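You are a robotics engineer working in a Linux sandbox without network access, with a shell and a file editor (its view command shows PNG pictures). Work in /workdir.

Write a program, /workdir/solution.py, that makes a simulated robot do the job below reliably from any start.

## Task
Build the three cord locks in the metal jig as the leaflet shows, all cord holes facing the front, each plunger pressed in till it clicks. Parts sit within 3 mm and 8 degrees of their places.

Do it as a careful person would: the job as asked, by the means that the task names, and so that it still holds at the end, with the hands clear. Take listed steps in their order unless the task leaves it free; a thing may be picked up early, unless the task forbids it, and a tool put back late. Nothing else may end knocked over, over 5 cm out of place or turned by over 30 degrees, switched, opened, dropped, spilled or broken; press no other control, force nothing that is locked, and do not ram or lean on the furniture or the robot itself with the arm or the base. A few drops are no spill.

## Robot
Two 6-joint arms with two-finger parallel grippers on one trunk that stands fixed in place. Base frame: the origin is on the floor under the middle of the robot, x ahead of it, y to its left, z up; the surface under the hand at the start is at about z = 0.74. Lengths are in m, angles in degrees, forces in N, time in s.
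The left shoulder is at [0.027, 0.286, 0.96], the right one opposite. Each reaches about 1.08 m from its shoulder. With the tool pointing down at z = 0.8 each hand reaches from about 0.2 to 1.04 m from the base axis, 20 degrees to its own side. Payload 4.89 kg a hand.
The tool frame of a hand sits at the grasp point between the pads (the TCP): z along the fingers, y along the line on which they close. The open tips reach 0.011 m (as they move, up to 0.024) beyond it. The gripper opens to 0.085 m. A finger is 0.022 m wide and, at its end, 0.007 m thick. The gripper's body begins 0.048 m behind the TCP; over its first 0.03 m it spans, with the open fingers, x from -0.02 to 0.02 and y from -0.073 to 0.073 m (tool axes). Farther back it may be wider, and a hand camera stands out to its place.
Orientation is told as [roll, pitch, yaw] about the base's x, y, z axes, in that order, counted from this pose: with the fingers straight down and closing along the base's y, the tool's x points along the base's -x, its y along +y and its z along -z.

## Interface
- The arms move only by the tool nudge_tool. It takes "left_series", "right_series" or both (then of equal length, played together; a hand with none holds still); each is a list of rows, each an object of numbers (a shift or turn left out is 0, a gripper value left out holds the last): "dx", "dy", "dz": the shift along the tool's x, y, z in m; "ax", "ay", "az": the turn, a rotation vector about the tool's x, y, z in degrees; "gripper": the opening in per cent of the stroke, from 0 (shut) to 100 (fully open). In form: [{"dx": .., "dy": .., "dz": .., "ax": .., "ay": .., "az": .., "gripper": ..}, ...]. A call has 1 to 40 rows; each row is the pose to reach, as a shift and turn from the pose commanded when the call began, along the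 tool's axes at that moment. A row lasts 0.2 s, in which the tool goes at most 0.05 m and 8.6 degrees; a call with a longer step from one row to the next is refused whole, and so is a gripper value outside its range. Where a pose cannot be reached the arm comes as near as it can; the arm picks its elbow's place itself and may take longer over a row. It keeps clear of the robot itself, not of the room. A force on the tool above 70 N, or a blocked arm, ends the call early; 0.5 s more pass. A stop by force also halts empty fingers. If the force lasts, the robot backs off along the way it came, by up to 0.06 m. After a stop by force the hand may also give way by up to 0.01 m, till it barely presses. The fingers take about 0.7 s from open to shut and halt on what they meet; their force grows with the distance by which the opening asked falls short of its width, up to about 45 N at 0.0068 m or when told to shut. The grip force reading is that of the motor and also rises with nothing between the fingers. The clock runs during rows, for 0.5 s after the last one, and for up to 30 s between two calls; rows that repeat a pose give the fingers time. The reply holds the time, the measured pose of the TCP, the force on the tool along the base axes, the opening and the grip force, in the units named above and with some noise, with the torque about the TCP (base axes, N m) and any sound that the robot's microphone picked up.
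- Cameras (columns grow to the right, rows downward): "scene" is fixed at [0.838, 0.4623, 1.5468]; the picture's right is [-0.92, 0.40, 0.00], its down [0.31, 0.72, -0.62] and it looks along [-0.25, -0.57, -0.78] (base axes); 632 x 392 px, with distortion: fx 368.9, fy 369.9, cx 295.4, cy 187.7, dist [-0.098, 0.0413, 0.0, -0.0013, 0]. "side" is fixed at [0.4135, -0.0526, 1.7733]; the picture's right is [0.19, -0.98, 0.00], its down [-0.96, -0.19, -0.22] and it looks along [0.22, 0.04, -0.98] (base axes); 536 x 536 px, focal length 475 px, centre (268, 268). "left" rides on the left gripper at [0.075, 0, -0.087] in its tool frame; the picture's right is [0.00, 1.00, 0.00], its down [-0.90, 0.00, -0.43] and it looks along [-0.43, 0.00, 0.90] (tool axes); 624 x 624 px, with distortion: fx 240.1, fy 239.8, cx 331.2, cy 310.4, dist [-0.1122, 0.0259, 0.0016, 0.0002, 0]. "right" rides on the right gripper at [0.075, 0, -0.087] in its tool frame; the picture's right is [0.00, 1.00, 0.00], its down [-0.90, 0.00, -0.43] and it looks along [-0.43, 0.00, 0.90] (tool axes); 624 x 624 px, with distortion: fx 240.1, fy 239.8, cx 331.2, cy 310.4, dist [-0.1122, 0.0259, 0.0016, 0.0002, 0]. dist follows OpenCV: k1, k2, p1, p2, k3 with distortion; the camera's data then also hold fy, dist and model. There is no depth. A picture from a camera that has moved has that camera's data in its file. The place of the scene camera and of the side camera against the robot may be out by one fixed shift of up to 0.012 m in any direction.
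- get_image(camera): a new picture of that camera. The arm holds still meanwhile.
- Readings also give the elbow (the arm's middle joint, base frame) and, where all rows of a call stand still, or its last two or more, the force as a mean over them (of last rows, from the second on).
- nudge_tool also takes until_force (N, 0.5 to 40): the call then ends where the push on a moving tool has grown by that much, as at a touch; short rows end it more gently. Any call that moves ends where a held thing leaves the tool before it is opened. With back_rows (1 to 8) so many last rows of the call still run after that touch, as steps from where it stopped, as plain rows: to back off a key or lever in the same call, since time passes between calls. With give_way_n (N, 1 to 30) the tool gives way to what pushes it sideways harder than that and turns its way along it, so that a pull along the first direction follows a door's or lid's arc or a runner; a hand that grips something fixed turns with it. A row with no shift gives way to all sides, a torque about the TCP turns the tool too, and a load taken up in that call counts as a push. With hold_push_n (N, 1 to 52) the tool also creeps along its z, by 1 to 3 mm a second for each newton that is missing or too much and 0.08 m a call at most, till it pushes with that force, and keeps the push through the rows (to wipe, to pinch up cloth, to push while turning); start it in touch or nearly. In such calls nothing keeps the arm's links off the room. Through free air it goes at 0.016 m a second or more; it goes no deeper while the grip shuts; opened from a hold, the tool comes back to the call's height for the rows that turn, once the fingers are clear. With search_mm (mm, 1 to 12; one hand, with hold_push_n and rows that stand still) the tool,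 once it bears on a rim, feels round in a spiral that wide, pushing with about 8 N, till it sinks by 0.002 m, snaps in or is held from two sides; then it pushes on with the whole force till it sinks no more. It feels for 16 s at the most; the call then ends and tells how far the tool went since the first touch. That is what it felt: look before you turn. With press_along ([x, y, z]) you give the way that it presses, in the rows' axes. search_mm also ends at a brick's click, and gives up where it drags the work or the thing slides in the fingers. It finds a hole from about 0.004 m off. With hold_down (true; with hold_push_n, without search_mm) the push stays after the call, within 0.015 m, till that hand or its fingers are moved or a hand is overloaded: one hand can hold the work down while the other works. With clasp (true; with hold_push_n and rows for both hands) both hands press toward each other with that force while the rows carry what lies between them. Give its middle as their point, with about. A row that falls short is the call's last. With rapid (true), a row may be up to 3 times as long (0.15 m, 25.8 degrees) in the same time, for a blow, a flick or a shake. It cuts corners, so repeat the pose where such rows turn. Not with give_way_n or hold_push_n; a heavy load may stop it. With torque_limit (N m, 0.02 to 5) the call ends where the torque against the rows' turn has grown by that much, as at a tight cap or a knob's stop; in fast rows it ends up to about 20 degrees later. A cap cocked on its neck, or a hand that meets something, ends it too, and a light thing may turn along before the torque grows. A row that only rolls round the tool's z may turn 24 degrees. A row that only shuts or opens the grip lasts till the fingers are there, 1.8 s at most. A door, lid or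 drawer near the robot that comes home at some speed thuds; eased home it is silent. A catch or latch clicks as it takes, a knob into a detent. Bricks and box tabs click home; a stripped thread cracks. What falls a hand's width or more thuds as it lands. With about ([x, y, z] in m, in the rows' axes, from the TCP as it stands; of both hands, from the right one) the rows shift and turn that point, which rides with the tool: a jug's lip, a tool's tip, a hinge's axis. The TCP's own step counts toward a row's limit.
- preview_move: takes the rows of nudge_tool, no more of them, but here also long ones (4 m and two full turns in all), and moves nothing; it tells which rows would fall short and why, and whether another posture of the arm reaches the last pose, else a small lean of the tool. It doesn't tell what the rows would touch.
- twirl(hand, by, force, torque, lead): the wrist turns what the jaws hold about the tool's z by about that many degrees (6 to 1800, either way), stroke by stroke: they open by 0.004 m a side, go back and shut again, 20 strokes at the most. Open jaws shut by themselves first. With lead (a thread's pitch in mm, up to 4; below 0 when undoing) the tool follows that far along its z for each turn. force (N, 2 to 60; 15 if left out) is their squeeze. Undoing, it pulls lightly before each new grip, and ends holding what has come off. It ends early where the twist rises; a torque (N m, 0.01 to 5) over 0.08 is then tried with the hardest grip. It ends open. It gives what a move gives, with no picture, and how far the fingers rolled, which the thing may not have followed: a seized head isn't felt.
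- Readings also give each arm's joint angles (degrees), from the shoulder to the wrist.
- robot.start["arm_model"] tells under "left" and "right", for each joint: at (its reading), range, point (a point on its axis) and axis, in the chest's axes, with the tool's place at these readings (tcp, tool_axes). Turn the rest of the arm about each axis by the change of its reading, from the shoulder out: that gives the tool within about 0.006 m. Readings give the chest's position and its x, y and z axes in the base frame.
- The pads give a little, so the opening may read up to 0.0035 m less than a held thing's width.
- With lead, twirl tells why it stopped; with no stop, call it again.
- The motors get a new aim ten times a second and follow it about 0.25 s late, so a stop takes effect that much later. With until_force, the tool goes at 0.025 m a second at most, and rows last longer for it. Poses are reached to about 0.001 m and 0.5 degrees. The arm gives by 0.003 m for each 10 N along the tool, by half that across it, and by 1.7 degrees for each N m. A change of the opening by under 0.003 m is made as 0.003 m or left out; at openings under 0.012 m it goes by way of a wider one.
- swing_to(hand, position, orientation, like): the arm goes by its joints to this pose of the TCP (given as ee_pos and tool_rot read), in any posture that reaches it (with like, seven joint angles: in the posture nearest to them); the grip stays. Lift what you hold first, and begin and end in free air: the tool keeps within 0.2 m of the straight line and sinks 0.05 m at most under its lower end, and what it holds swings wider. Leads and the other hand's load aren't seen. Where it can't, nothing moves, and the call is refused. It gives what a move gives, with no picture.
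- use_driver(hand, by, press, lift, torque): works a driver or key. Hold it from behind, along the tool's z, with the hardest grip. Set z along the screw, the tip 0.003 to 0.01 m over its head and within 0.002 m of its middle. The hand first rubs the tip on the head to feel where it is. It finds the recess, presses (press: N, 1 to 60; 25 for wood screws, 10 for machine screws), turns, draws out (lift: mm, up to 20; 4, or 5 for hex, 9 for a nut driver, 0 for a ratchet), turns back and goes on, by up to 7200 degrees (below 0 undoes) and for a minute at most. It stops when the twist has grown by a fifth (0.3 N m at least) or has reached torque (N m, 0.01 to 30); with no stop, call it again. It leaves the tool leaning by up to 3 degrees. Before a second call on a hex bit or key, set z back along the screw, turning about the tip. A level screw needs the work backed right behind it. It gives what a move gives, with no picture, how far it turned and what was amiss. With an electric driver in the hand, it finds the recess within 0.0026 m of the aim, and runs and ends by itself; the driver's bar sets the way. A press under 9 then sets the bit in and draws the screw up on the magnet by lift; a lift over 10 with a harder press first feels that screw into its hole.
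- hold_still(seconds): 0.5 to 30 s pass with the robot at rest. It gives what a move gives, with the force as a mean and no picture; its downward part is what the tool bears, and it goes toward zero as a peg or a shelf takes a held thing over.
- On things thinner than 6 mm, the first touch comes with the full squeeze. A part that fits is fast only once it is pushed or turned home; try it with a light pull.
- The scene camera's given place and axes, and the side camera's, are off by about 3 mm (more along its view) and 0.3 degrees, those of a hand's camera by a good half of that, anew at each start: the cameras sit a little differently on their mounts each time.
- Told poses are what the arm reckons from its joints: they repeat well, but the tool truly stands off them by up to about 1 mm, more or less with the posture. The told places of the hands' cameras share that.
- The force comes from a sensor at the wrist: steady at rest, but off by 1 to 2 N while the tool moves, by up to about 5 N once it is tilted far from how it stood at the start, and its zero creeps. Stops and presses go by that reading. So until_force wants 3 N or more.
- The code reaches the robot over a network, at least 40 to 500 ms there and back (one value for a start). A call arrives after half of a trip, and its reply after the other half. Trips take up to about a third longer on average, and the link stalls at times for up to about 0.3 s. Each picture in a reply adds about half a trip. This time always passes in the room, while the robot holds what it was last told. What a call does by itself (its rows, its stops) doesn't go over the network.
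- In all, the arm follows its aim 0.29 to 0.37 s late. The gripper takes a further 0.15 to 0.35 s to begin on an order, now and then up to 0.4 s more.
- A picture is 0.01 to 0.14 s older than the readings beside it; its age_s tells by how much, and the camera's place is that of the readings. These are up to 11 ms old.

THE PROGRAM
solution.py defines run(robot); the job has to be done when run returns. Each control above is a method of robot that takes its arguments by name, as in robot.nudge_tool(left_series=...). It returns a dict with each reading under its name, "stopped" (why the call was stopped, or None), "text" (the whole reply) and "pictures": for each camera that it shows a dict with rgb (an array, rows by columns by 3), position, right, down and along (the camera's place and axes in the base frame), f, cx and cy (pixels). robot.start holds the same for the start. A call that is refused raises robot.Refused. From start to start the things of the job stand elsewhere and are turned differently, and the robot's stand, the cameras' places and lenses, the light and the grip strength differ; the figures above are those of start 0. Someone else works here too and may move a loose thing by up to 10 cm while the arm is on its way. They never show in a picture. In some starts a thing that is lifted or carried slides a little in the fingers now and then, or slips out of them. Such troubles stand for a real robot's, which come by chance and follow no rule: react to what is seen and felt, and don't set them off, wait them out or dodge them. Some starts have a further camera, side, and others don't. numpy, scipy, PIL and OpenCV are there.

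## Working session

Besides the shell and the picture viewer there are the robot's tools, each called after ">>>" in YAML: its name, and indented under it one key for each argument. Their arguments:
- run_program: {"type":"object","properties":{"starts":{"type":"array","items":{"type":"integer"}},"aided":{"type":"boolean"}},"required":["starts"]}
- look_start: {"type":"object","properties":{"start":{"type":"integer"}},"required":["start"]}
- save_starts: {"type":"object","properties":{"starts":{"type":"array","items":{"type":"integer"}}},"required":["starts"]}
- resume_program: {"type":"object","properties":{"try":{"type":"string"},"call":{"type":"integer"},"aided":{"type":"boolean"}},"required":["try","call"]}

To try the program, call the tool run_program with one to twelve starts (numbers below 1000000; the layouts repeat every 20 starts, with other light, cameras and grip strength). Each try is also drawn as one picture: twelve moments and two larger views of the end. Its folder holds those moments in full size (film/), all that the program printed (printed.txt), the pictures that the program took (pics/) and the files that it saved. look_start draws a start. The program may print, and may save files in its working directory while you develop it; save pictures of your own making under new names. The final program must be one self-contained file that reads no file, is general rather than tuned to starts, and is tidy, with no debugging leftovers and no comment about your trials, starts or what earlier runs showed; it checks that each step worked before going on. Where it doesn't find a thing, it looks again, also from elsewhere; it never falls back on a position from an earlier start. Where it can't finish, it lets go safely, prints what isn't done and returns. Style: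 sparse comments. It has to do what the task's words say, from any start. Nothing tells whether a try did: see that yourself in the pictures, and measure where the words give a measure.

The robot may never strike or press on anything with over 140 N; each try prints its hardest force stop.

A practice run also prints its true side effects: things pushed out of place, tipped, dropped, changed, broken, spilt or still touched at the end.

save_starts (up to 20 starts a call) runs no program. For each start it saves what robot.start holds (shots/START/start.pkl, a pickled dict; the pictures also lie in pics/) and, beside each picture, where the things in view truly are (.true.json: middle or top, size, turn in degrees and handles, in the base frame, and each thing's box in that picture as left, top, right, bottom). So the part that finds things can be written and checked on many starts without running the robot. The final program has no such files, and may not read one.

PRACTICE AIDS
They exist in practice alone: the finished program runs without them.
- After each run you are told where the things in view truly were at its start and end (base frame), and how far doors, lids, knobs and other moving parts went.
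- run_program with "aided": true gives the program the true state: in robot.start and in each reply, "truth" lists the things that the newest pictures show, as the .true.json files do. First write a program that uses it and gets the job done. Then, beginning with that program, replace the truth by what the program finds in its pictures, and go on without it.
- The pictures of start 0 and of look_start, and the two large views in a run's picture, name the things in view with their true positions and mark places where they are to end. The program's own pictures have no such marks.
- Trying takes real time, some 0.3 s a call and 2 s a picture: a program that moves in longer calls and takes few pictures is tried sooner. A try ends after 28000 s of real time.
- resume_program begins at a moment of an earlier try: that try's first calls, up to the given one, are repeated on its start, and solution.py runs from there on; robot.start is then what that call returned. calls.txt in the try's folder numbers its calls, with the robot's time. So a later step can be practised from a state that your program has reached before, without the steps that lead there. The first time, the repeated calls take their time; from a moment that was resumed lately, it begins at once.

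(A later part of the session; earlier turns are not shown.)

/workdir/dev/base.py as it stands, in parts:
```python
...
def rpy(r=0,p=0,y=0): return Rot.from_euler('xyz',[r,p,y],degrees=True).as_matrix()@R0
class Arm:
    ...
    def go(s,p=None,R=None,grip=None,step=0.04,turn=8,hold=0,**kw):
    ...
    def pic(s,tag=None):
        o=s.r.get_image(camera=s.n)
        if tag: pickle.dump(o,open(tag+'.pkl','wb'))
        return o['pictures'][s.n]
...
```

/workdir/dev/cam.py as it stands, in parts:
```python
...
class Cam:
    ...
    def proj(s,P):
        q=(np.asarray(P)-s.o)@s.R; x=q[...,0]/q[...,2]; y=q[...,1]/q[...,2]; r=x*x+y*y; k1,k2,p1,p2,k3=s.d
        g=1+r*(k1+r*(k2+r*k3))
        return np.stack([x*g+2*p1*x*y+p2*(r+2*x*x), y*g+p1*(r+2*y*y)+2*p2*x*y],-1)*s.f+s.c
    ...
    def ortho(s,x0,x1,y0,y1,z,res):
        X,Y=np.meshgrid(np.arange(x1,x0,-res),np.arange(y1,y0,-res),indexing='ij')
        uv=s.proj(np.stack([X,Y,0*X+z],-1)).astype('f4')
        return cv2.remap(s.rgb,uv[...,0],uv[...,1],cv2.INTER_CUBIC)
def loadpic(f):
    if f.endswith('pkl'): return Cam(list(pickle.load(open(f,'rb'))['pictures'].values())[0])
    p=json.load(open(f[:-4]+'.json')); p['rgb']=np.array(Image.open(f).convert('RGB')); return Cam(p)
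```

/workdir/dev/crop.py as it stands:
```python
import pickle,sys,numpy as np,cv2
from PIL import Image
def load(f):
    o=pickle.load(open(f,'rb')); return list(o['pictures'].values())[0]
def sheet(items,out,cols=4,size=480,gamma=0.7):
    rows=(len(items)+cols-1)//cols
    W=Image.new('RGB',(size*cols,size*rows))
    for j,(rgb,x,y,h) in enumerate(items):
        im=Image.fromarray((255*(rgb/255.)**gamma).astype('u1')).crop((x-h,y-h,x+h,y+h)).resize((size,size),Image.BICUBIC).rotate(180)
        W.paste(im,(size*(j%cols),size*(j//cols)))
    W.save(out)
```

View /workdir/v/a.png

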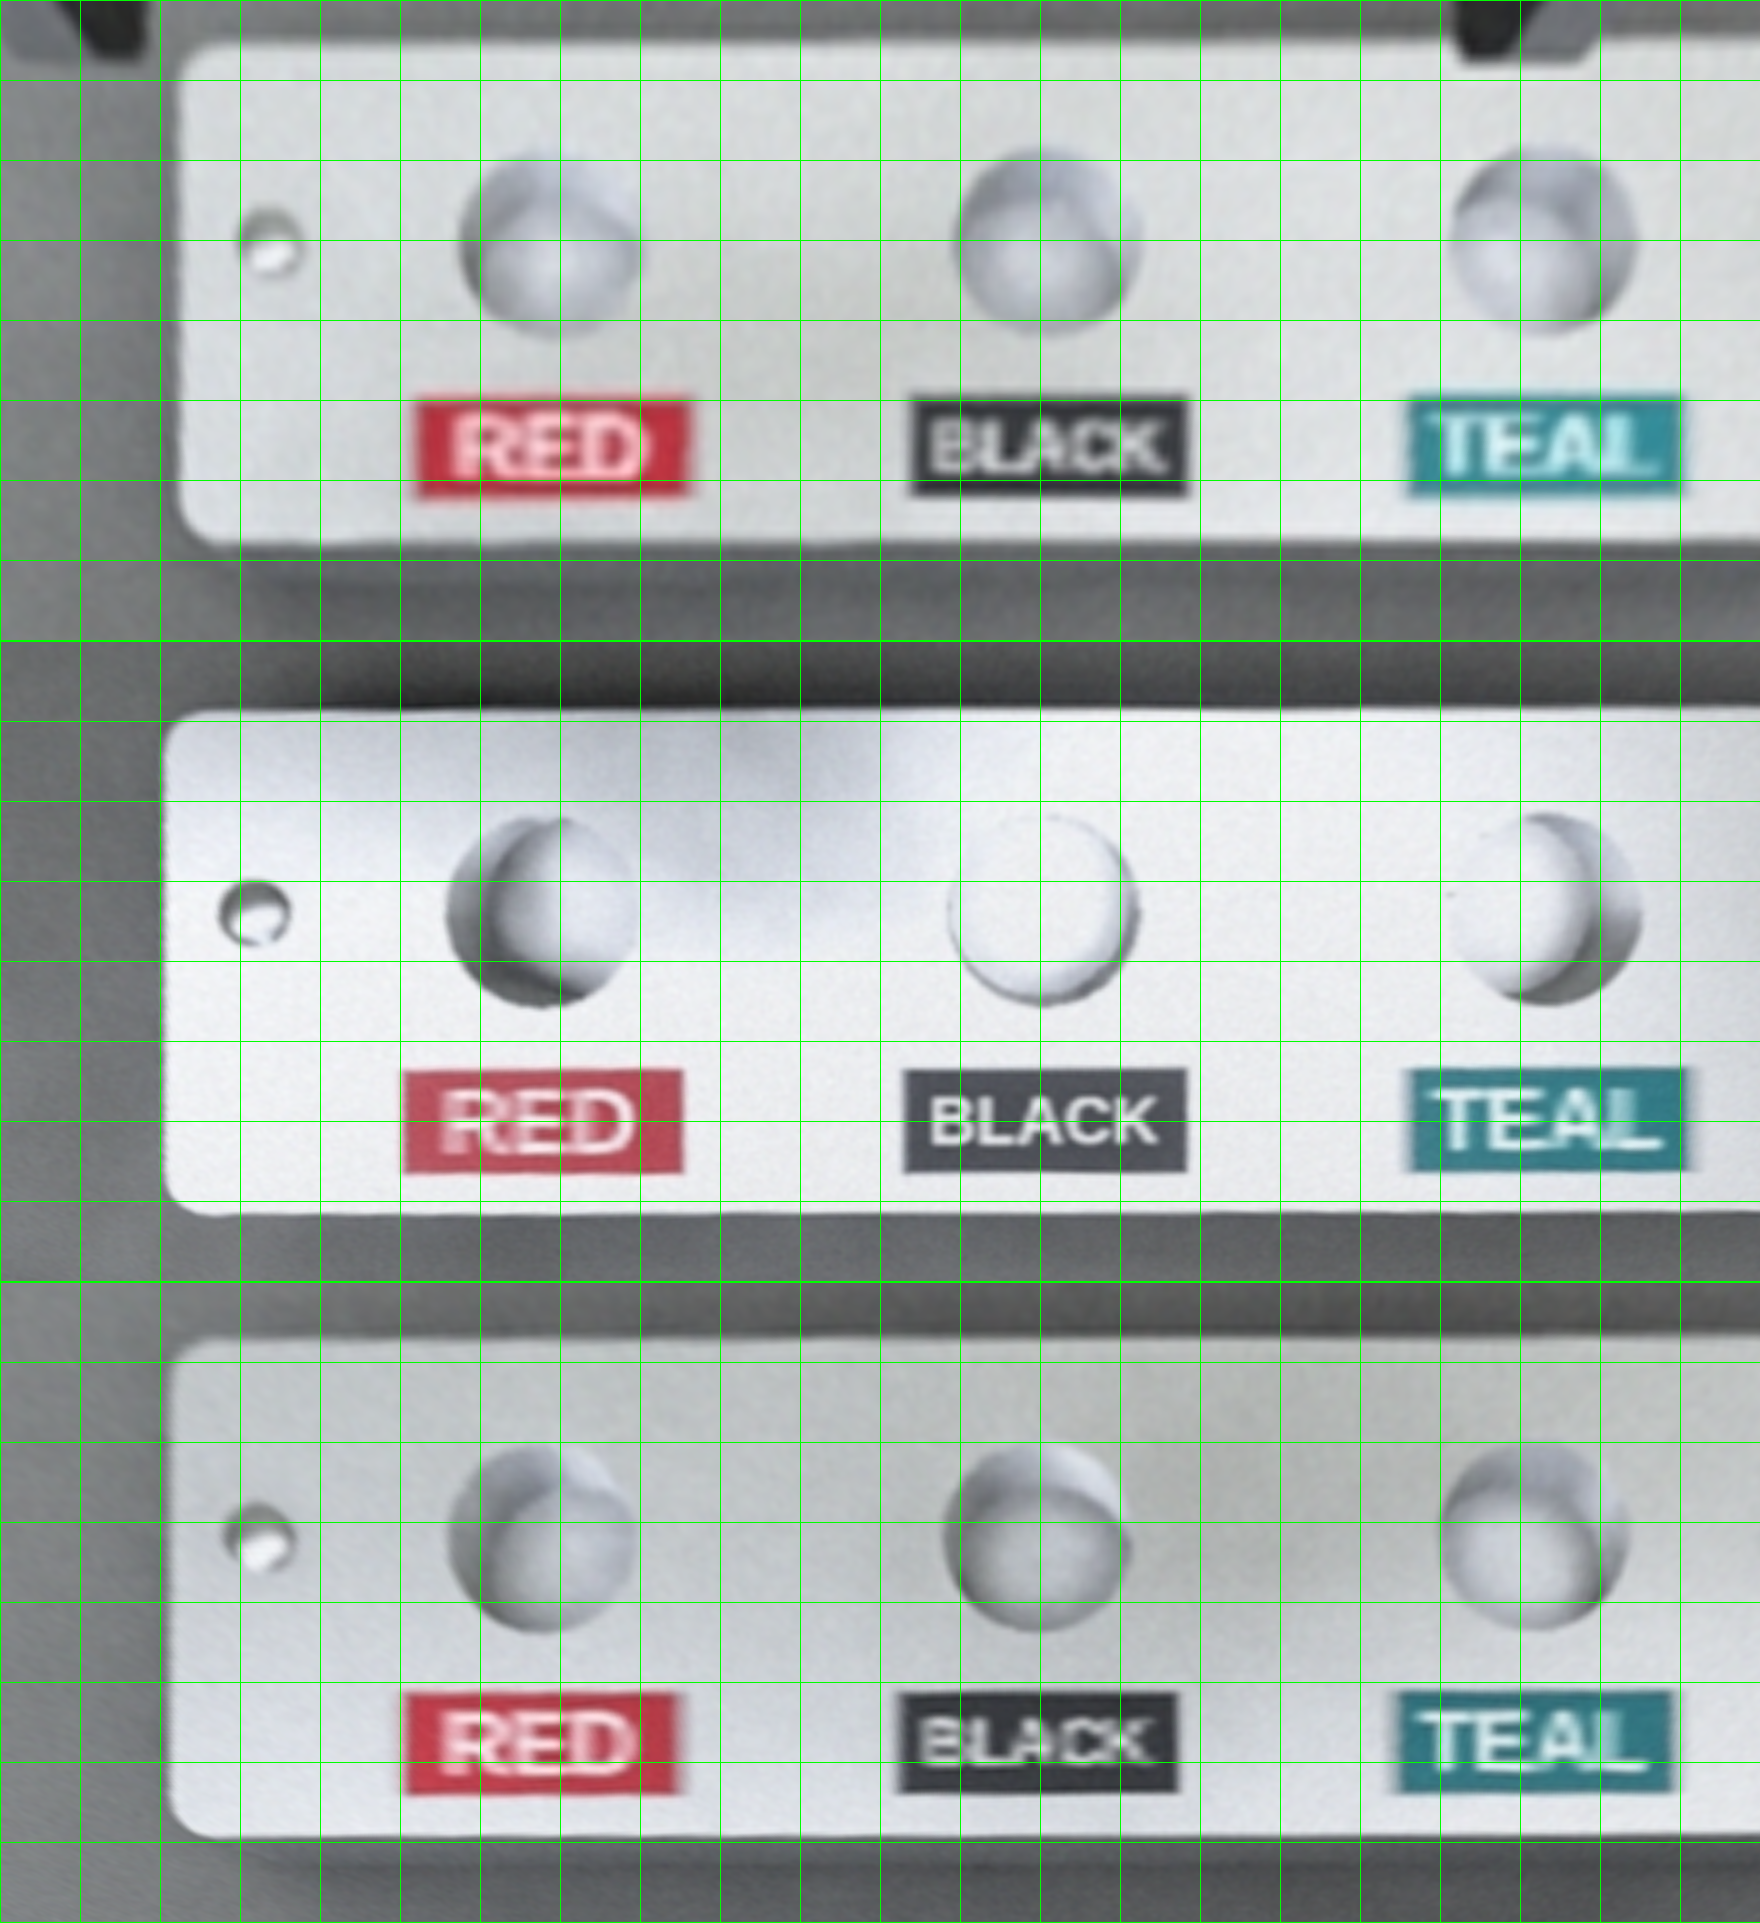

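```bash
cd /workdir; cat > dev/jig0.py <<'E'
import sys; sys.path.insert(0,'dev')
from cam import *
def template(yaw,res):
    g=np.arange(0.125,-0.1251,-res); X,Y=np.meshgrid(g[len(g)//2-int(0.08/res):len(g)//2+int(0.08/res)+1],g,indexing='ij')
    c,s=np.cos(yaw),np.sin(yaw); x=c*X+s*Y; y=-s*X+c*Y
    T=np.full(X.shape+(3,),115,'f4')
    T[(abs(x+0.006)<0.03)&(abs(y)<0.105)]=215
    for yy,col in ((0.06,(185,70,80)),(0,(80,80,85)),(-0.06,(70,135,145))):
        T[(abs(x+0.025)<0.00625)&(abs(y-yy)<0.017)]=col
    M=((abs(x+0.006)<0.038)&(abs(y)<0.113)).astype('f4')
    return cv2.GaussianBlur(T,(0,0),0.7),M
def coarse(c,res=0.002):
    x0,x1,y0,y1=0.35,1.0,-0.4,0.5
    im=c.ortho(x0,x1,y0,y1,0.756,res).astype('f4'); best=(-1,)
    for yaw in np.radians(np.arange(-21,22,3)):
        T,M=template(yaw,res)
        r=np.nan_to_num(cv2.matchTemplate(im,T,cv2.TM_CCOEFF_NORMED,mask=M),posinf=0,neginf=0); r[r>1]=0
        i,j=np.unravel_index(r.argmax(),r.shape)
        if r[i,j]>best[0]: best=(r[i,j],x1-(i+T.shape[0]//2)*res,y1-(j+T.shape[1]//2)*res,np.degrees(yaw))
    return best
if __name__=='__main__':
    for s in range(20):
        d=pickle.load(open(f'shots/{s}/start.pkl','rb'))
        print(s,*[np.round(coarse(Cam(d['pictures'][k])),3) for k in ('left','right','side')])
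E
time python3 dev/jig0.py
```

```text
0 [ 0.84   0.694 -0.08   0.   ] [ 0.707  0.694 -0.08   0.   ] [ 0.893  0.7   -0.072  0.   ]
1 [ 0.881  0.644 -0.03   0.   ] [ 0.826  0.646 -0.034  0.   ] [ 0.891  0.65  -0.028  0.   ]
2 [0.845 0.644 0.07  0.   ] [0.796 0.642 0.064 0.   ] [0.759 0.646 0.06  0.   ]
3 [0.705 0.746 0.066 0.   ] [ 0.44   0.446 -0.204 -3.   ] [0.89  0.744 0.07  0.   ]
4 [0.851 0.696 0.068 0.   ] [0.849 0.696 0.068 0.   ] [0.898 0.694 0.066 0.   ]
5 [ 0.898  0.594 -0.032  0.   ] [ 0.592  0.808 -0.102 -3.   ] [ 0.83   0.598 -0.026  0.   ]
6 [0.863 0.742 0.016 0.   ] [0.336 0.738 0.014 0.   ] [0.848 0.746 0.018 0.   ]
7 [0.907 0.594 0.068 0.   ] [0.545 0.77  0.098 3.   ] [0.862 0.6   0.068 0.   ]
8 [0.893 0.646 0.016 0.   ] [0.821 0.644 0.02  0.   ] [0.909 0.646 0.022 0.   ]
9 [0.813 0.596 0.016 0.   ] [0.792 0.594 0.018 0.   ] [0.891 0.598 0.02  0.   ]
10 [0.858 0.596 0.07  0.   ] [0.512 0.824 0.02  3.   ] [0.863 0.6   0.074 0.   ]
11 [0.736 0.596 0.018 0.   ] [0.798 0.592 0.018 0.   ] [0.882 0.596 0.018 0.   ]
12 [ 0.891  0.594 -0.03   0.   ] [ 0.8    0.594 -0.03   0.   ] [ 0.885  0.594 -0.03   0.   ]
13 [0.798 0.596 0.014 0.   ] [0.854 0.596 0.018 0.   ] [0.878 0.598 0.018 0.   ]
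14 [0.885 0.644 0.118 0.   ] [0.762 0.644 0.118 0.   ] [0.922 0.644 0.12  0.   ]
15 [ 0.642  0.742 -0.08   0.   ] [ 0.823  0.744 -0.086  0.   ] [ 0.875  0.75  -0.082  0.   ]
16 [0.818 0.696 0.016 0.   ] [0.806 0.692 0.014 0.   ] [0.898 0.698 0.018 0.   ]
17 [0.548 0.746 0.134 0.   ] [0.829 0.74  0.064 0.   ] [0.808 0.748 0.07  0.   ]
18 [0.869 0.596 0.02  0.   ] [ 5.41e-01  8.32e-01 -2.00e-03 -3.00e+00] [0.888 0.594 0.018 0.   ]
19 [ 0.875  0.59  -0.082  0.   ] [ 0.558  0.822 -0.12  -9.   ] [ 0.861  0.594 -0.08   0.   ]
real	0m39.503s
user	0m37.698s
sys	0m2.630s
```

```bash
cd /workdir; (cat dev/base.py; grep -v '^import sys\|^from cam' dev/cam.py; sed -n '/^def template/,/^if __name/p' dev/jig0.py | head -n -1; cat <<'E'
def run(robot):
    b=max(coarse(Cam(robot.start['pictures'][k]),0.003) for k in ('left','side'))
    J=np.array([b[1],b[2],0.756]); print(b)
    L=Arm(robot,'left'); Rr=Arm(robot,'right')
    Rr.go([0.5,-0.45,1.0])
    for A,sg in ((L,1),(Rr,-1)):
        for i,(yaw,pitch,roll,h,f) in enumerate([(0,0,0,0.12,0.03),(0,0,0,0.05,0.05),(70,0,0,0.07,0.03),(-70,0,0,0.07,0.03),(0,-25,0,0.08,-0.03),(0,0,25,0.07,0.04),(0,0,0,0.035,0.0)]):
            R=rpy(roll,pitch,yaw); fw=np.array([np.cos(np.radians(yaw)),np.sin(np.radians(yaw)),0])
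            p=J+f*fw+[0,0,h]
            if i==0: A.go([p[0],p[1],0.9])
            A.go(p,R,hold=1); A.pic(f'{A.n}{i}')
        A.go([0.5,0.45*sg,1.0],rpy())
E
) > solution.py
```

```text
(no output)
```

>>> run_program:
  starts: [0,5,15,23,34]

```text
start 0: the program ran to its end; ended at 48 s after 33 calls; force stops 0; side effects: none; picture: runs/004_start0/film.png
truly, at the start (base frame, m): red cord lock barrel middle [0.778, 0.236, 0.756], turned 4.0 degrees; cord lock spring middle [0.608, -0.072, 0.747], turned 43.0 degrees; black cord lock barrel middle [0.827, -0.121, 0.756], turned -96.0 degrees; cord lock spring middle [0.757, -0.147, 0.747], turned -4.0 degrees; teal cord lock barrel middle [0.555, -0.122, 0.756], turned 24.0 degrees; cord lock spring middle [0.547, 0.04, 0.747], turned -76.0 degrees; red cord lock plunger middle [0.787, -0.342, 0.763], turned -84.0 degrees; black cord lock plunger middle [0.668, -0.354, 0.763], turned -84.0 degrees; teal cord lock plunger middle [0.727, -0.348, 0.763], turned -84.0 degrees; brass bag foot middle [0.66, -0.44, 0.754], turned -90.0 degrees; brass bag foot middle [0.66, -0.5, 0.754], turned -90.0 degrees; barrel block middle [0.72, 0.105, 0.746], turned -90.0 degrees; brass bag foot middle [0.73, -0.44, 0.754], turned -90.0 degrees; brass bag foot middle [0.73, -0.5, 0.754], turned -90.0 degrees; spring block middle [0.725, -0.321, 0.746], turned -84.0 degrees; red bottom panel middle [0.76, -0.67, 0.755], turned -90.0 degrees
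truly, at the end (base frame, m): red cord lock barrel middle [0.778, 0.236, 0.756], turned 4.0 degrees; cord lock spring middle [0.608, -0.072, 0.747], turned 43.0 degrees; black cord lock barrel middle [0.827, -0.121, 0.756], turned -96.0 degrees; cord lock spring middle [0.757, -0.147, 0.747], turned -4.0 degrees; teal cord lock barrel middle [0.555, -0.122, 0.756], turned 24.0 degrees; cord lock spring middle [0.547, 0.04, 0.747], turned -76.0 degrees; red cord lock plunger middle [0.787, -0.342, 0.763], turned -84.0 degrees; black cord lock plunger middle [0.668, -0.354, 0.763], turned -84.0 degrees; teal cord lock plunger middle [0.727, -0.348, 0.763], turned -84.0 degrees; brass bag foot middle [0.66, -0.44, 0.754], turned -90.0 degrees; brass bag foot middle [0.66, -0.5, 0.754], turned -90.0 degrees; brass bag foot middle [0.73, -0.44, 0.754], turned -90.0 degrees; brass bag foot middle [0.73, -0.5, 0.754], turned -90.0 degrees; spring block middle [0.725, -0.321, 0.746], turned -84.0 degrees; red bottom panel middle [0.76, -0.67, 0.755], turned -90.0 degrees
(np.float32(0.8617847), np.float64(0.7), np.float64(-0.07300000000000006), np.float64(0.0))

start 5: the program ran to its end; ended at 50 s after 33 calls; force stops 0; side effects: none; picture: runs/004_start5/film.png
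truly, at the start (base frame, m): red cord lock barrel middle [0.73, -0.12, 0.756], turned 16.0 degrees; cord lock spring middle [0.411, -0.033, 0.747], turned -14.0 degrees; black cord lock barrel middle [0.536, 0.03, 0.756], turned 42.0 degrees; cord lock spring middle [0.634, -0.075, 0.747], turned 172.0 degrees; teal cord lock barrel middle [0.517, -0.054, 0.756], turned -73.0 degrees; cord lock spring middle [0.679, 0.065, 0.747], turned -27.0 degrees; red cord lock plunger middle [0.729, -0.168, 0.749], turned -5.0 degrees; black cord lock plunger middle [0.525, -0.295, 0.763], turned -80.0 degrees; teal cord lock plunger middle [0.584, -0.285, 0.763], turned -80.0 degrees; brass bag foot middle [0.63, -0.45, 0.754], turned -90.0 degrees; brass bag foot middle [0.63, -0.39, 0.754], turned -90.0 degrees; brass bag foot middle [0.56, -0.45, 0.754], turned -90.0 degrees; brass bag foot middle [0.56, -0.39, 0.754], turned -90.0 degrees; barrel block middle [0.62, 0.155, 0.746], turned -90.0 degrees; red bottom panel middle [0.66, -0.62, 0.755], turned -90.0 degrees; spring block middle [0.579, -0.257, 0.746], turned -80.0 degrees
truly, at the end (base frame, m): red cord lock barrel middle [0.73, -0.12, 0.756], turned 16.0 degrees; cord lock spring middle [0.411, -0.033, 0.747], turned -14.0 degrees; black cord lock barrel middle [0.536, 0.03, 0.756], turned 42.0 degrees; cord lock spring middle [0.679, -0.157, 0.747], turned 178.0 degrees; teal cord lock barrel middle [0.517, -0.054, 0.756], turned -73.0 degrees; cord lock spring middle [0.679, 0.065, 0.747], turned -27.0 degrees; red cord lock plunger middle [0.729, -0.168, 0.749], turned -5.0 degrees; black cord lock plunger middle [0.525, -0.295, 0.763], turned -80.0 degrees; teal cord lock plunger middle [0.584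, -0.285, 0.763], turned -80.0 degrees; brass bag foot middle [0.56, -0.45, 0.754], turned -90.0 degrees; brass bag foot middle [0.56, -0.39, 0.754], turned -90.0 degrees; brass bag foot middle [0.63, -0.45, 0.754], turned -90.0 degrees; brass bag foot middle [0.63, -0.39, 0.754], turned -90.0 degrees; spring block middle [0.579, -0.257, 0.746], turned -80.0 degrees; red bottom panel middle [0.66, -0.62, 0.755], turned -90.0 degrees; panel rest middle [0.705, -0.62, 0.747], turned -90.0 degrees
(np.float32(0.8880721), np.float64(0.595), np.float64(-0.031000000000000028), np.float64(0.0))

start 15: the program ran to its end; ended at 50 s after 33 calls; force stops 0; side effects: none; picture: runs/004_start15/film.png
truly, at the start (base frame, m): red cord lock barrel middle [0.549, 0.115, 0.756], turned -66.0 degrees; cord lock spring middle [0.565, -0.29, 0.747], turned 65.0 degrees; black cord lock barrel middle [0.728, 0.172, 0.75], turned -148.0 degrees; cord lock spring middle [0.558, -0.177, 0.747], turned 77.0 degrees; teal cord lock barrel middle [0.613, -0.162, 0.756], turned 2.0 degrees; cord lock spring middle [0.646, -0.106, 0.747], turned 47.0 degrees; red cord lock plunger middle [0.902, -0.332, 0.749], turned -28.0 degrees; black cord lock plunger middle [0.71, -0.313, 0.763], turned -90.0 degrees; teal cord lock plunger middle [0.77, -0.313, 0.763], turned -90.0 degrees; brass bag foot middle [0.71, -0.44, 0.754], turned -90.0 degrees; spring block middle [0.77, -0.285, 0.746], turned -90.0 degrees; barrel block middle [0.694, 0.081, 0.746], turned -65.0 degrees; brass bag foot middle [0.78, -0.44, 0.754], turned -90.0 degrees; brass bag foot middle [0.71, -0.5, 0.754], turned -90.0 degrees; brass bag foot middle [0.78, -0.5, 0.754], turned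 -90.0 degrees
truly, at the end (base frame, m): red cord lock barrel middle [0.549, 0.115, 0.756], turned -66.0 degrees; cord lock spring middle [0.565, -0.29, 0.747], turned 65.0 degrees; black cord lock barrel middle [0.728, 0.172, 0.75], turned -148.0 degrees; cord lock spring middle [0.558, -0.177, 0.747], turned 77.0 degrees; teal cord lock barrel middle [0.613, -0.162, 0.756], turned 2.0 degrees; cord lock spring middle [0.646, -0.106, 0.747], turned 47.0 degrees; red cord lock plunger middle [0.902, -0.332, 0.749], turned -28.0 degrees; black cord lock plunger middle [0.71, -0.313, 0.763], turned -90.0 degrees; teal cord lock plunger middle [0.77, -0.313, 0.763], turned -90.0 degrees; brass bag foot middle [0.71, -0.44, 0.754], turned -90.0 degrees; brass bag foot middle [0.71, -0.5, 0.754], turned -90.0 degrees; brass bag foot middle [0.78, -0.44, 0.754], turned -90.0 degrees; brass bag foot middle [0.78, -0.5, 0.754], turned -90.0 degrees; spring block middle [0.77, -0.285, 0.746], turned -90.0 degrees
(np.float32(0.8260155), np.float64(0.748), np.float64(-0.08199999999999996), np.float64(0.0))

start 23: the program ran to its end; ended at 52 s after 33 calls; force stops 0; side effects: none; picture: runs/004_start23/film.png
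truly, at the start (base frame, m): red cord lock barrel middle [0.586, 0.084, 0.756], turned 151.0 degrees; cord lock spring middle [0.902, 0.137, 0.747], turned 157.0 degrees; black cord lock barrel middle [0.814, 0.106, 0.756], turned 70.0 degrees; cord lock spring middle [0.681, 0.206, 0.747], turned 79.0 degrees; teal cord lock barrel middle [0.85, 0.032, 0.756], turned 97.0 degrees; cord lock spring middle [0.67, 0.082, 0.747], turned 100.0 degrees; red cord lock plunger middle [0.891, -0.153, 0.763], turned -59.0 degrees; black cord lock plunger middle [0.787, -0.214, 0.763], turned -59.0 degrees; teal cord lock plunger middle [0.839, -0.184, 0.763], turned -59.0 degrees; brass bag foot middle [0.71, -0.29, 0.754], turned -90.0 degrees; brass bag foot middle [0.78, -0.29, 0.754], turned -90.0 degrees; brass bag foot middle [0.71, -0.35, 0.754], turned -90.0 degrees; spring block middle [0.825, -0.159, 0.746], turned -59.0 degrees; brass bag foot middle [0.78, -0.35, 0.754], turned -90.0 degrees; barrel block middle [0.77, 0.255, 0.746], turned -90.0 degrees; red bottom panel middle [0.81, -0.52, 0.755], turned -90.0 degrees
truly, at the end (base frame, m): red cord lock barrel middle [0.586, 0.084, 0.756], turned 151.0 degrees; cord lock spring middle [0.902, 0.137, 0.747], turned 157.0 degrees; black cord lock barrel middle [0.814, 0.106, 0.756], turned 70.0 degrees; cord lock spring middle [0.681, 0.206, 0.747], turned 79.0 degrees; teal cord lock barrel middle [0.85, 0.032, 0.756], turned 97.0 degrees; cord lock spring middle [0.67, 0.082, 0.747], turned 100.0 degrees; red cord lock plunger middle [0.891, -0.153, 0.763], turned -59.0 degrees; black cord lock plunger middle [0.787, -0.214, 0.763], turned -59.0 degrees; teal cord lock plunger middle [0.839, -0.184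, 0.763], turned -59.0 degrees; brass bag foot middle [0.71, -0.35, 0.754], turned -90.0 degrees; brass bag foot middle [0.71, -0.29, 0.754], turned -90.0 degrees; brass bag foot middle [0.78, -0.35, 0.754], turned -90.0 degrees; red bottom panel middle [0.81, -0.52, 0.755], turned -90.0 degrees; brass bag foot middle [0.78, -0.29, 0.754], turned -90.0 degrees; barrel block middle [0.77, 0.255, 0.746], turned -90.0 degrees; panel rest middle [0.855, -0.52, 0.747], turned -90.0 degrees
(np.float32(0.8687832), np.float64(0.748), np.float64(0.068), np.float64(0.0))

start 34: the program ran to its end; ended at 53 s after 33 calls; force stops 0; side effects: none; picture: runs/004_start34/film.png
truly, at the start (base frame, m): red cord lock barrel middle [0.489, 0.093, 0.756], turned 95.0 degrees; cord lock spring middle [0.557, 0.135, 0.747], turned -64.0 degrees; black cord lock barrel middle [0.769, 0.126, 0.756], turned 166.0 degrees; cord lock spring middle [0.735, 0.175, 0.747], turned 89.0 degrees; teal cord lock barrel middle [0.741, 0.405, 0.756], turned -38.0 degrees; cord lock spring middle [0.53, -0.136, 0.747], turned -147.0 degrees; red cord lock plunger middle [0.739, -0.158, 0.763], turned -99.0 degrees; black cord lock plunger middle [0.621, -0.138, 0.763], turned -99.0 degrees; teal cord lock plunger middle [0.68, -0.148, 0.763], turned -99.0 degrees; brass bag foot middle [0.61, -0.24, 0.754], turned -90.0 degrees; barrel block middle [0.67, 0.305, 0.746], turned -90.0 degrees; brass bag foot middle [0.61, -0.3, 0.754], turned -90.0 degrees; spring block middle [0.684, -0.121, 0.746], turned -99.0 degrees; brass bag foot middle [0.68, -0.24, 0.754], turned -90.0 degrees; brass bag foot middle [0.68, -0.3, 0.754], turned -90.0 degrees
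truly, at the end (base frame, m): red cord lock barrel middle [0.489, 0.093, 0.756], turned 95.0 degrees; cord lock spring middle [0.557, 0.135, 0.747], turned -64.0 degrees; black cord lock barrel middle [0.769, 0.126, 0.756], turned 166.0 degrees; cord lock spring middle [0.735, 0.175, 0.747], turned 89.0 degrees; teal cord lock barrel middle [0.741, 0.405, 0.756], turned -38.0 degrees; cord lock spring middle [0.53, -0.136, 0.747], turned -147.0 degrees; red cord lock plunger middle [0.739, -0.158, 0.763], turned -99.0 degrees; black cord lock plunger middle [0.621, -0.138, 0.763], turned -99.0 degrees; teal cord lock plunger middle [0.68, -0.148, 0.763], turned -99.0 degrees; brass bag foot middle [0.61, -0.3, 0.754], turned -90.0 degrees; red bottom panel middle [0.71, -0.47, 0.755], turned -90.0 degrees; barrel block middle [0.67, 0.305, 0.746], turned -90.0 degrees; brass bag foot middle [0.68, -0.3, 0.754], turned -90.0 degrees; brass bag foot middle [0.61, -0.24, 0.754], turned -90.0 degrees; panel rest middle [0.755, -0.47, 0.747], turned -90.0 degrees; brass bag foot middle [0.68, -0.24, 0.754], turned -90.0 degrees
(np.float32(0.82233477), np.float64(0.643), np.float64(0.119), np.float64(0.0))
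```

```bash
cd /workdir; python3 -c "
import sys; sys.path.insert(0,'dev')
from crop import *
W=Image.new('RGB',(400*5,400*5))
for i,s in enumerate([0,5,15,23,34]):
  for j,n in enumerate('left0 left1 right2 left4 right6'.split()):
    W.paste(Image.fromarray(load(f'runs/004_start{s}/{n}.pkl')['rgb']).rotate(180).resize((400,400),Image.LANCZOS),(400*j,400*i))
W.save('v/b.png')
"
```

```text
(no output)
```

View /workdir/v/b.png

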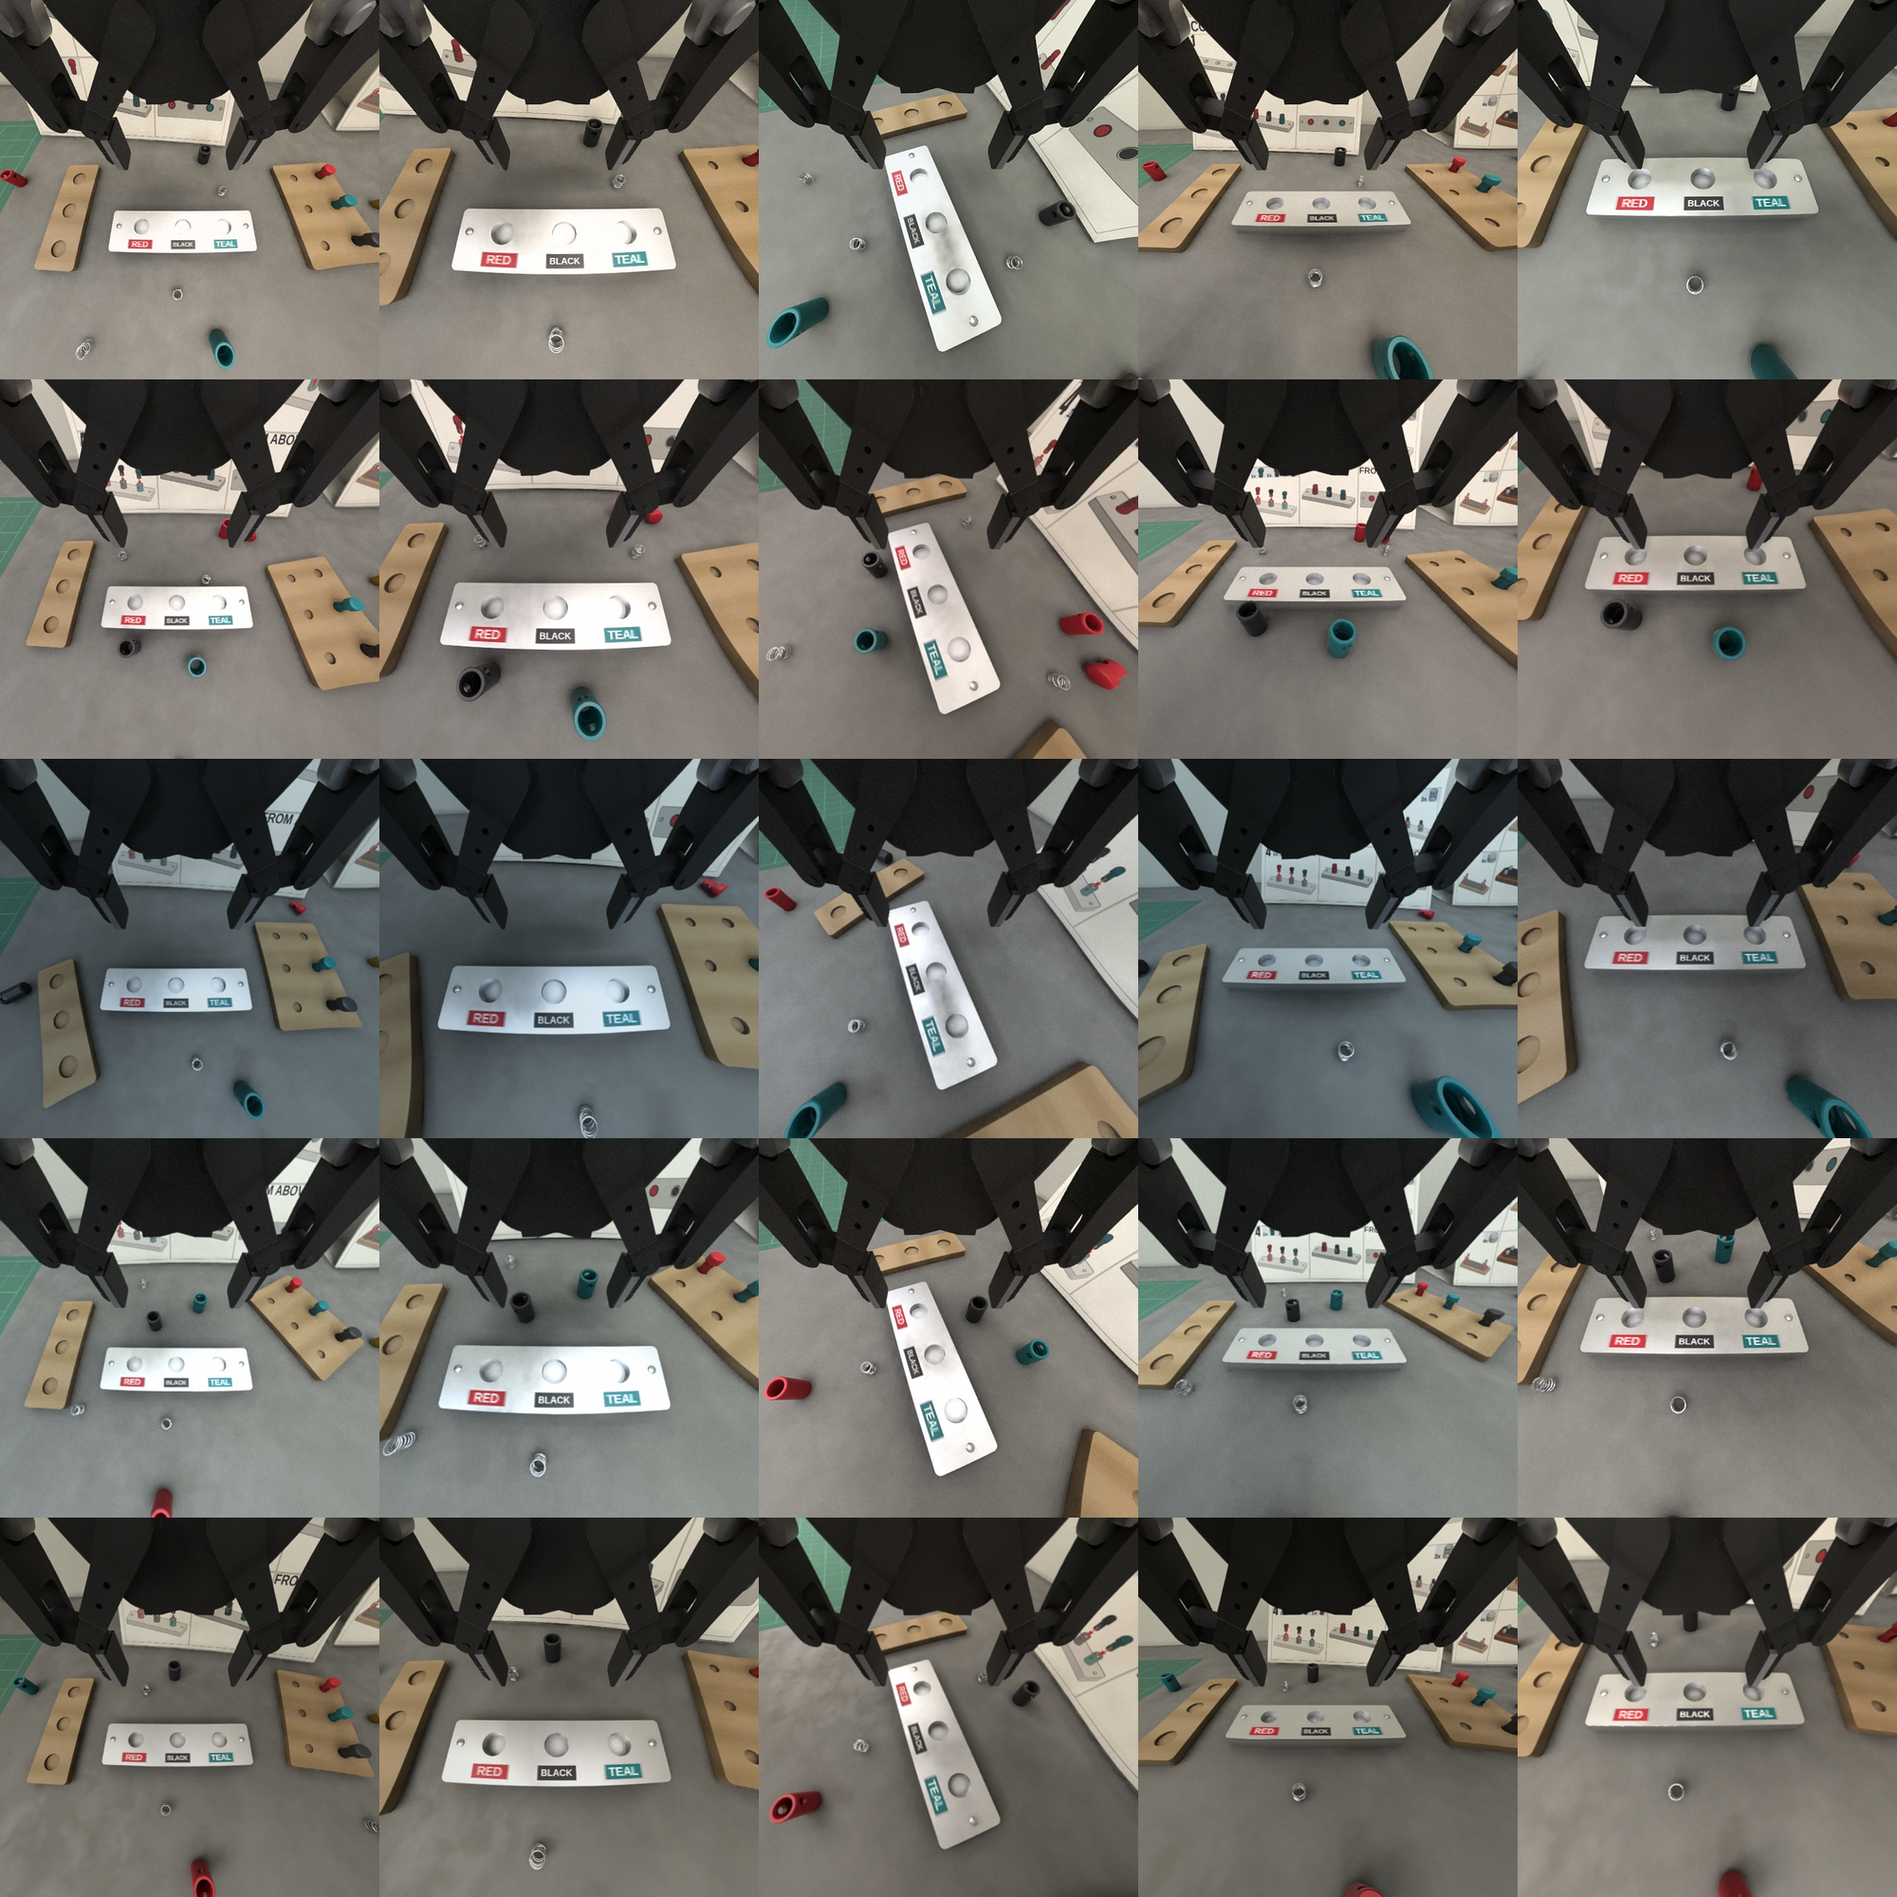

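```bash
cd /workdir; cat > dev/jig1.py <<'E'
import sys; sys.path.insert(0,'dev')
from cam import *
from scipy.spatial.transform import Rotation as Rot
from scipy.optimize import least_squares
from scipy.ndimage import map_coordinates
import copy
G0=np.array([0.024,-0.036,0.105,-0.0188,-0.0313,0.017,0.0115])
def outline(G):
    back,front,half,l0,l1,lw,pr=G
    P=[];N=[];K=[]
    def line(a,b,n,k,cnt):
        for t in np.linspace(0,1,cnt): P.append(np.array(a)*(1-t)+np.array(b)*t); N.append(n); K.append(k)
    line((back,-.095),(back,.095),(1,0),0,40); line((front,-.095),(front,.095),(-1,0),1,40)
    for s in (1,-1): line((-.028,s*half),(.016,s*half),(0,s),2,12)
    for y in (-.06,0,.06):
        line((l0,y-.015),(l0,y+.015),(-1,0),3,8); line((l1,y-.015),(l1,y+.015),(1,0),4,8)
        for s in (1,-1): line((-.029,y+s*lw),(-.021,y+s*lw),(0,-s),5,4)
        for a in np.arange(24)*np.pi/12:
            P.append(np.array([pr*np.cos(a),y+pr*np.sin(a)])); N.append((-np.cos(a),-np.sin(a))); K.append(6)
    z=np.zeros((len(P),1)); return np.hstack([P,z]),np.hstack([N,z]),np.array(K)
def fix(c,e):
    d=copy.copy(c); d.o=c.o+c.R@e[:3]; d.R=c.R@Rot.from_rotvec(e[3:6]).as_matrix(); return d
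def place(j,P,N):
    R=Rot.from_rotvec([0,0,j[3]]).as_matrix(); return P@R.T+j[:3],N@R.T
def edges(c,P,N,reach):
    uv=c.proj(P); t=c.proj(P+1e-4*np.cross(N,[0,0,1]))-uv; n=np.stack([t[:,1],-t[:,0]],1); n/=np.linalg.norm(n,axis=1)[:,None]
    n*=np.sign(((c.proj(P+1e-4*N)-uv)*n).sum(1))[:,None]
    s=np.arange(-reach-1,reach+1.01,0.25); q=uv[:,None]+s[None,:,None]*n[:,None]
    v=map_coordinates(c.g,[q[...,1],q[...,0]],order=1,mode='nearest')
    d=(v[:,:-6]-v[:,6:]); s=s[3:-3]
    d2=d*np.exp(-0.5*(s/reach)**2)
    i=d2[:,1:-1].argmax(1)+1; r=np.arange(len(P))
    w=np.exp(-0.5*((s[None]-s[i][:,None])/1.0)**2)*np.maximum(d-0.5*d[r,i][:,None],0)
    off=(w*s).sum(1)/(w.sum(1)+1e-9)
    ok=(d[r,i]>10)&(uv>5).all(1)&(uv<618).all(1)&(v.min(1)>35)
    return uv+off[:,None]*n,n,ok
def prep(c):
    c.g=cv2.GaussianBlur(c.rgb.astype('f4')@np.array([.3,.59,.11],'f4'),(0,0),0.6); c.g*=120/np.median(c.g[:250]); return c
def calib(cams,j0,G=G0,freeG=False):
    x=np.r_[j0,np.zeros(6),G]; 
    for reach in (9,5,3,2,2):
        P,N,K=outline(x[10:]); Pw,Nw=place(x,P,N)
        E=[edges(fix(c,x[4:10]),Pw,Nw,reach) for c in cams]
        def res(y,split=False):
            g=y[10:] if freeG and reach<4 else x[10:]
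            Pw,_=place(y,*(outline(g)[:2] if freeG else (P,N)))
            r=[(((fix(c,y[4:10]).proj(Pw)-q)*n).sum(1)*ok*np.where(K==6,.5,1)) for c,(q,n,ok) in zip(cams,E)]
            if split: return r
            return np.concatenate(r+[y[4:7]/0.002*0.3,y[7:10]/0.004*0.3,(y[10:]-G)/0.001*.3])
        x=least_squares(res,x,loss='cauchy',f_scale=reach/6,x_scale=1e-3,max_nfev=15).x
    return x,res(x,True),K
if __name__=='__main__':
    np.set_printoptions(precision=2,suppress=True,linewidth=200)
    for s,j in ((0,(.696,-.08)),(5,(.595,-.03)),(15,(.745,-.08)),(23,(.745,.07)),(34,(.645,.12))):
        for a in ('left','right'):
            cams=[prep(loadpic(f'runs/004_start{s}/{a}{i}.pkl')) for i in range(7)]
            x,r,K=calib(cams,[j[0],j[1],.756,0],freeG=True)
            print(s,a,x[:3]*1e3,round(np.degrees(x[3]),2),x[4:7]*1e3,np.degrees(x[7:10]),x[10:]*1e3,np.array([1.48*np.median(abs(q[q!=0])) for q in r]))
E
time python3 dev/jig1.py
```

```text
0 left [695.49 -79.4  755.31] -0.24 [ 0.19  0.03 -4.68] [-0.15  0.12  0.24] [ 24.14 -36.08 105.14 -18.73 -31.18  16.7   11.52] [0.24 0.21 0.15 0.09 0.18 0.2  0.14]
0 right [695.83 -80.53 756.37] 0.23 [0.42 0.88 3.69] [-0.03  0.08 -0.12] [ 24.2  -36.14 105.36 -18.73 -31.25  16.77  11.55] [0.15 0.23 0.12 0.14 0.17 0.3  0.18]
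5 left [596.19 -29.59 756.03] 0.06 [-0.72 -1.03 -0.09] [-0.24  0.21 -0.2 ] [ 24.22 -36.23 105.41 -18.77 -31.28  16.91  11.57] [0.16 0.19 0.12 0.11 0.2  0.14 0.13]
5 right [595.45 -29.34 755.58] -0.01 [ 1.31 -0.28 -0.06] [-0.31 -0.04  0.02] [ 24.2  -36.08 105.02 -18.69 -31.06  16.63  11.47] [0.11 0.12 0.13 0.11 0.23 0.13 0.16]
15 left [746.46 -78.82 756.8 ] -0.11 [ 0.45  0.42 -0.24] [-0.26 -0.11  0.11] [ 24.16 -36.14 104.98 -18.75 -31.12  16.8   11.49] [0.18 0.17 0.14 0.13 0.25 0.11 0.17]
15 right [745.49 -79.94 755.7 ] -0.17 [ 1.7  -1.3  -1.03] [-0.09  0.03  0.23] [ 24.12 -36.09 104.93 -18.72 -31.08  16.71  11.46] [0.13 0.12 0.14 0.15 0.16 0.19 0.21]
23 left [746.24  69.95 755.68] 0.4 [-1.08  1.11  0.22] [ 0.08  0.39 -0.62] [ 24.23 -36.24 105.32 -18.83 -31.16  16.78  11.5 ] [0.17 0.16 0.12 0.18 0.23 0.16 0.14]
23 right [745.02  70.23 755.45] 0.08 [1.52 0.78 2.7 ] [-0.23  0.04 -0.06] [ 24.14 -36.12 105.1  -18.7  -31.15  16.76  11.51] [0.14 0.11 0.19 0.17 0.19 0.15 0.14]
34 left [646.29 119.78 755.99] 0.24 [0.66 0.81 0.61] [ 0.13  0.06 -0.24] [ 24.17 -36.07 105.12 -18.71 -31.13  16.66  11.46] [0.09 0.12 0.15 0.2  0.22 0.12 0.2 ]
34 right [644.64 121.49 755.33] 0.02 [ 0.91 -1.04 -1.25] [-0.35 -0.05  0.32] [ 24.31 -36.21 105.37 -18.77 -31.11  16.75  11.45] [0.12 0.22 0.11 0.13 0.18 0.11 0.15]
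real	0m8.244s
user	0m15.960s
sys	0m0.112s
```

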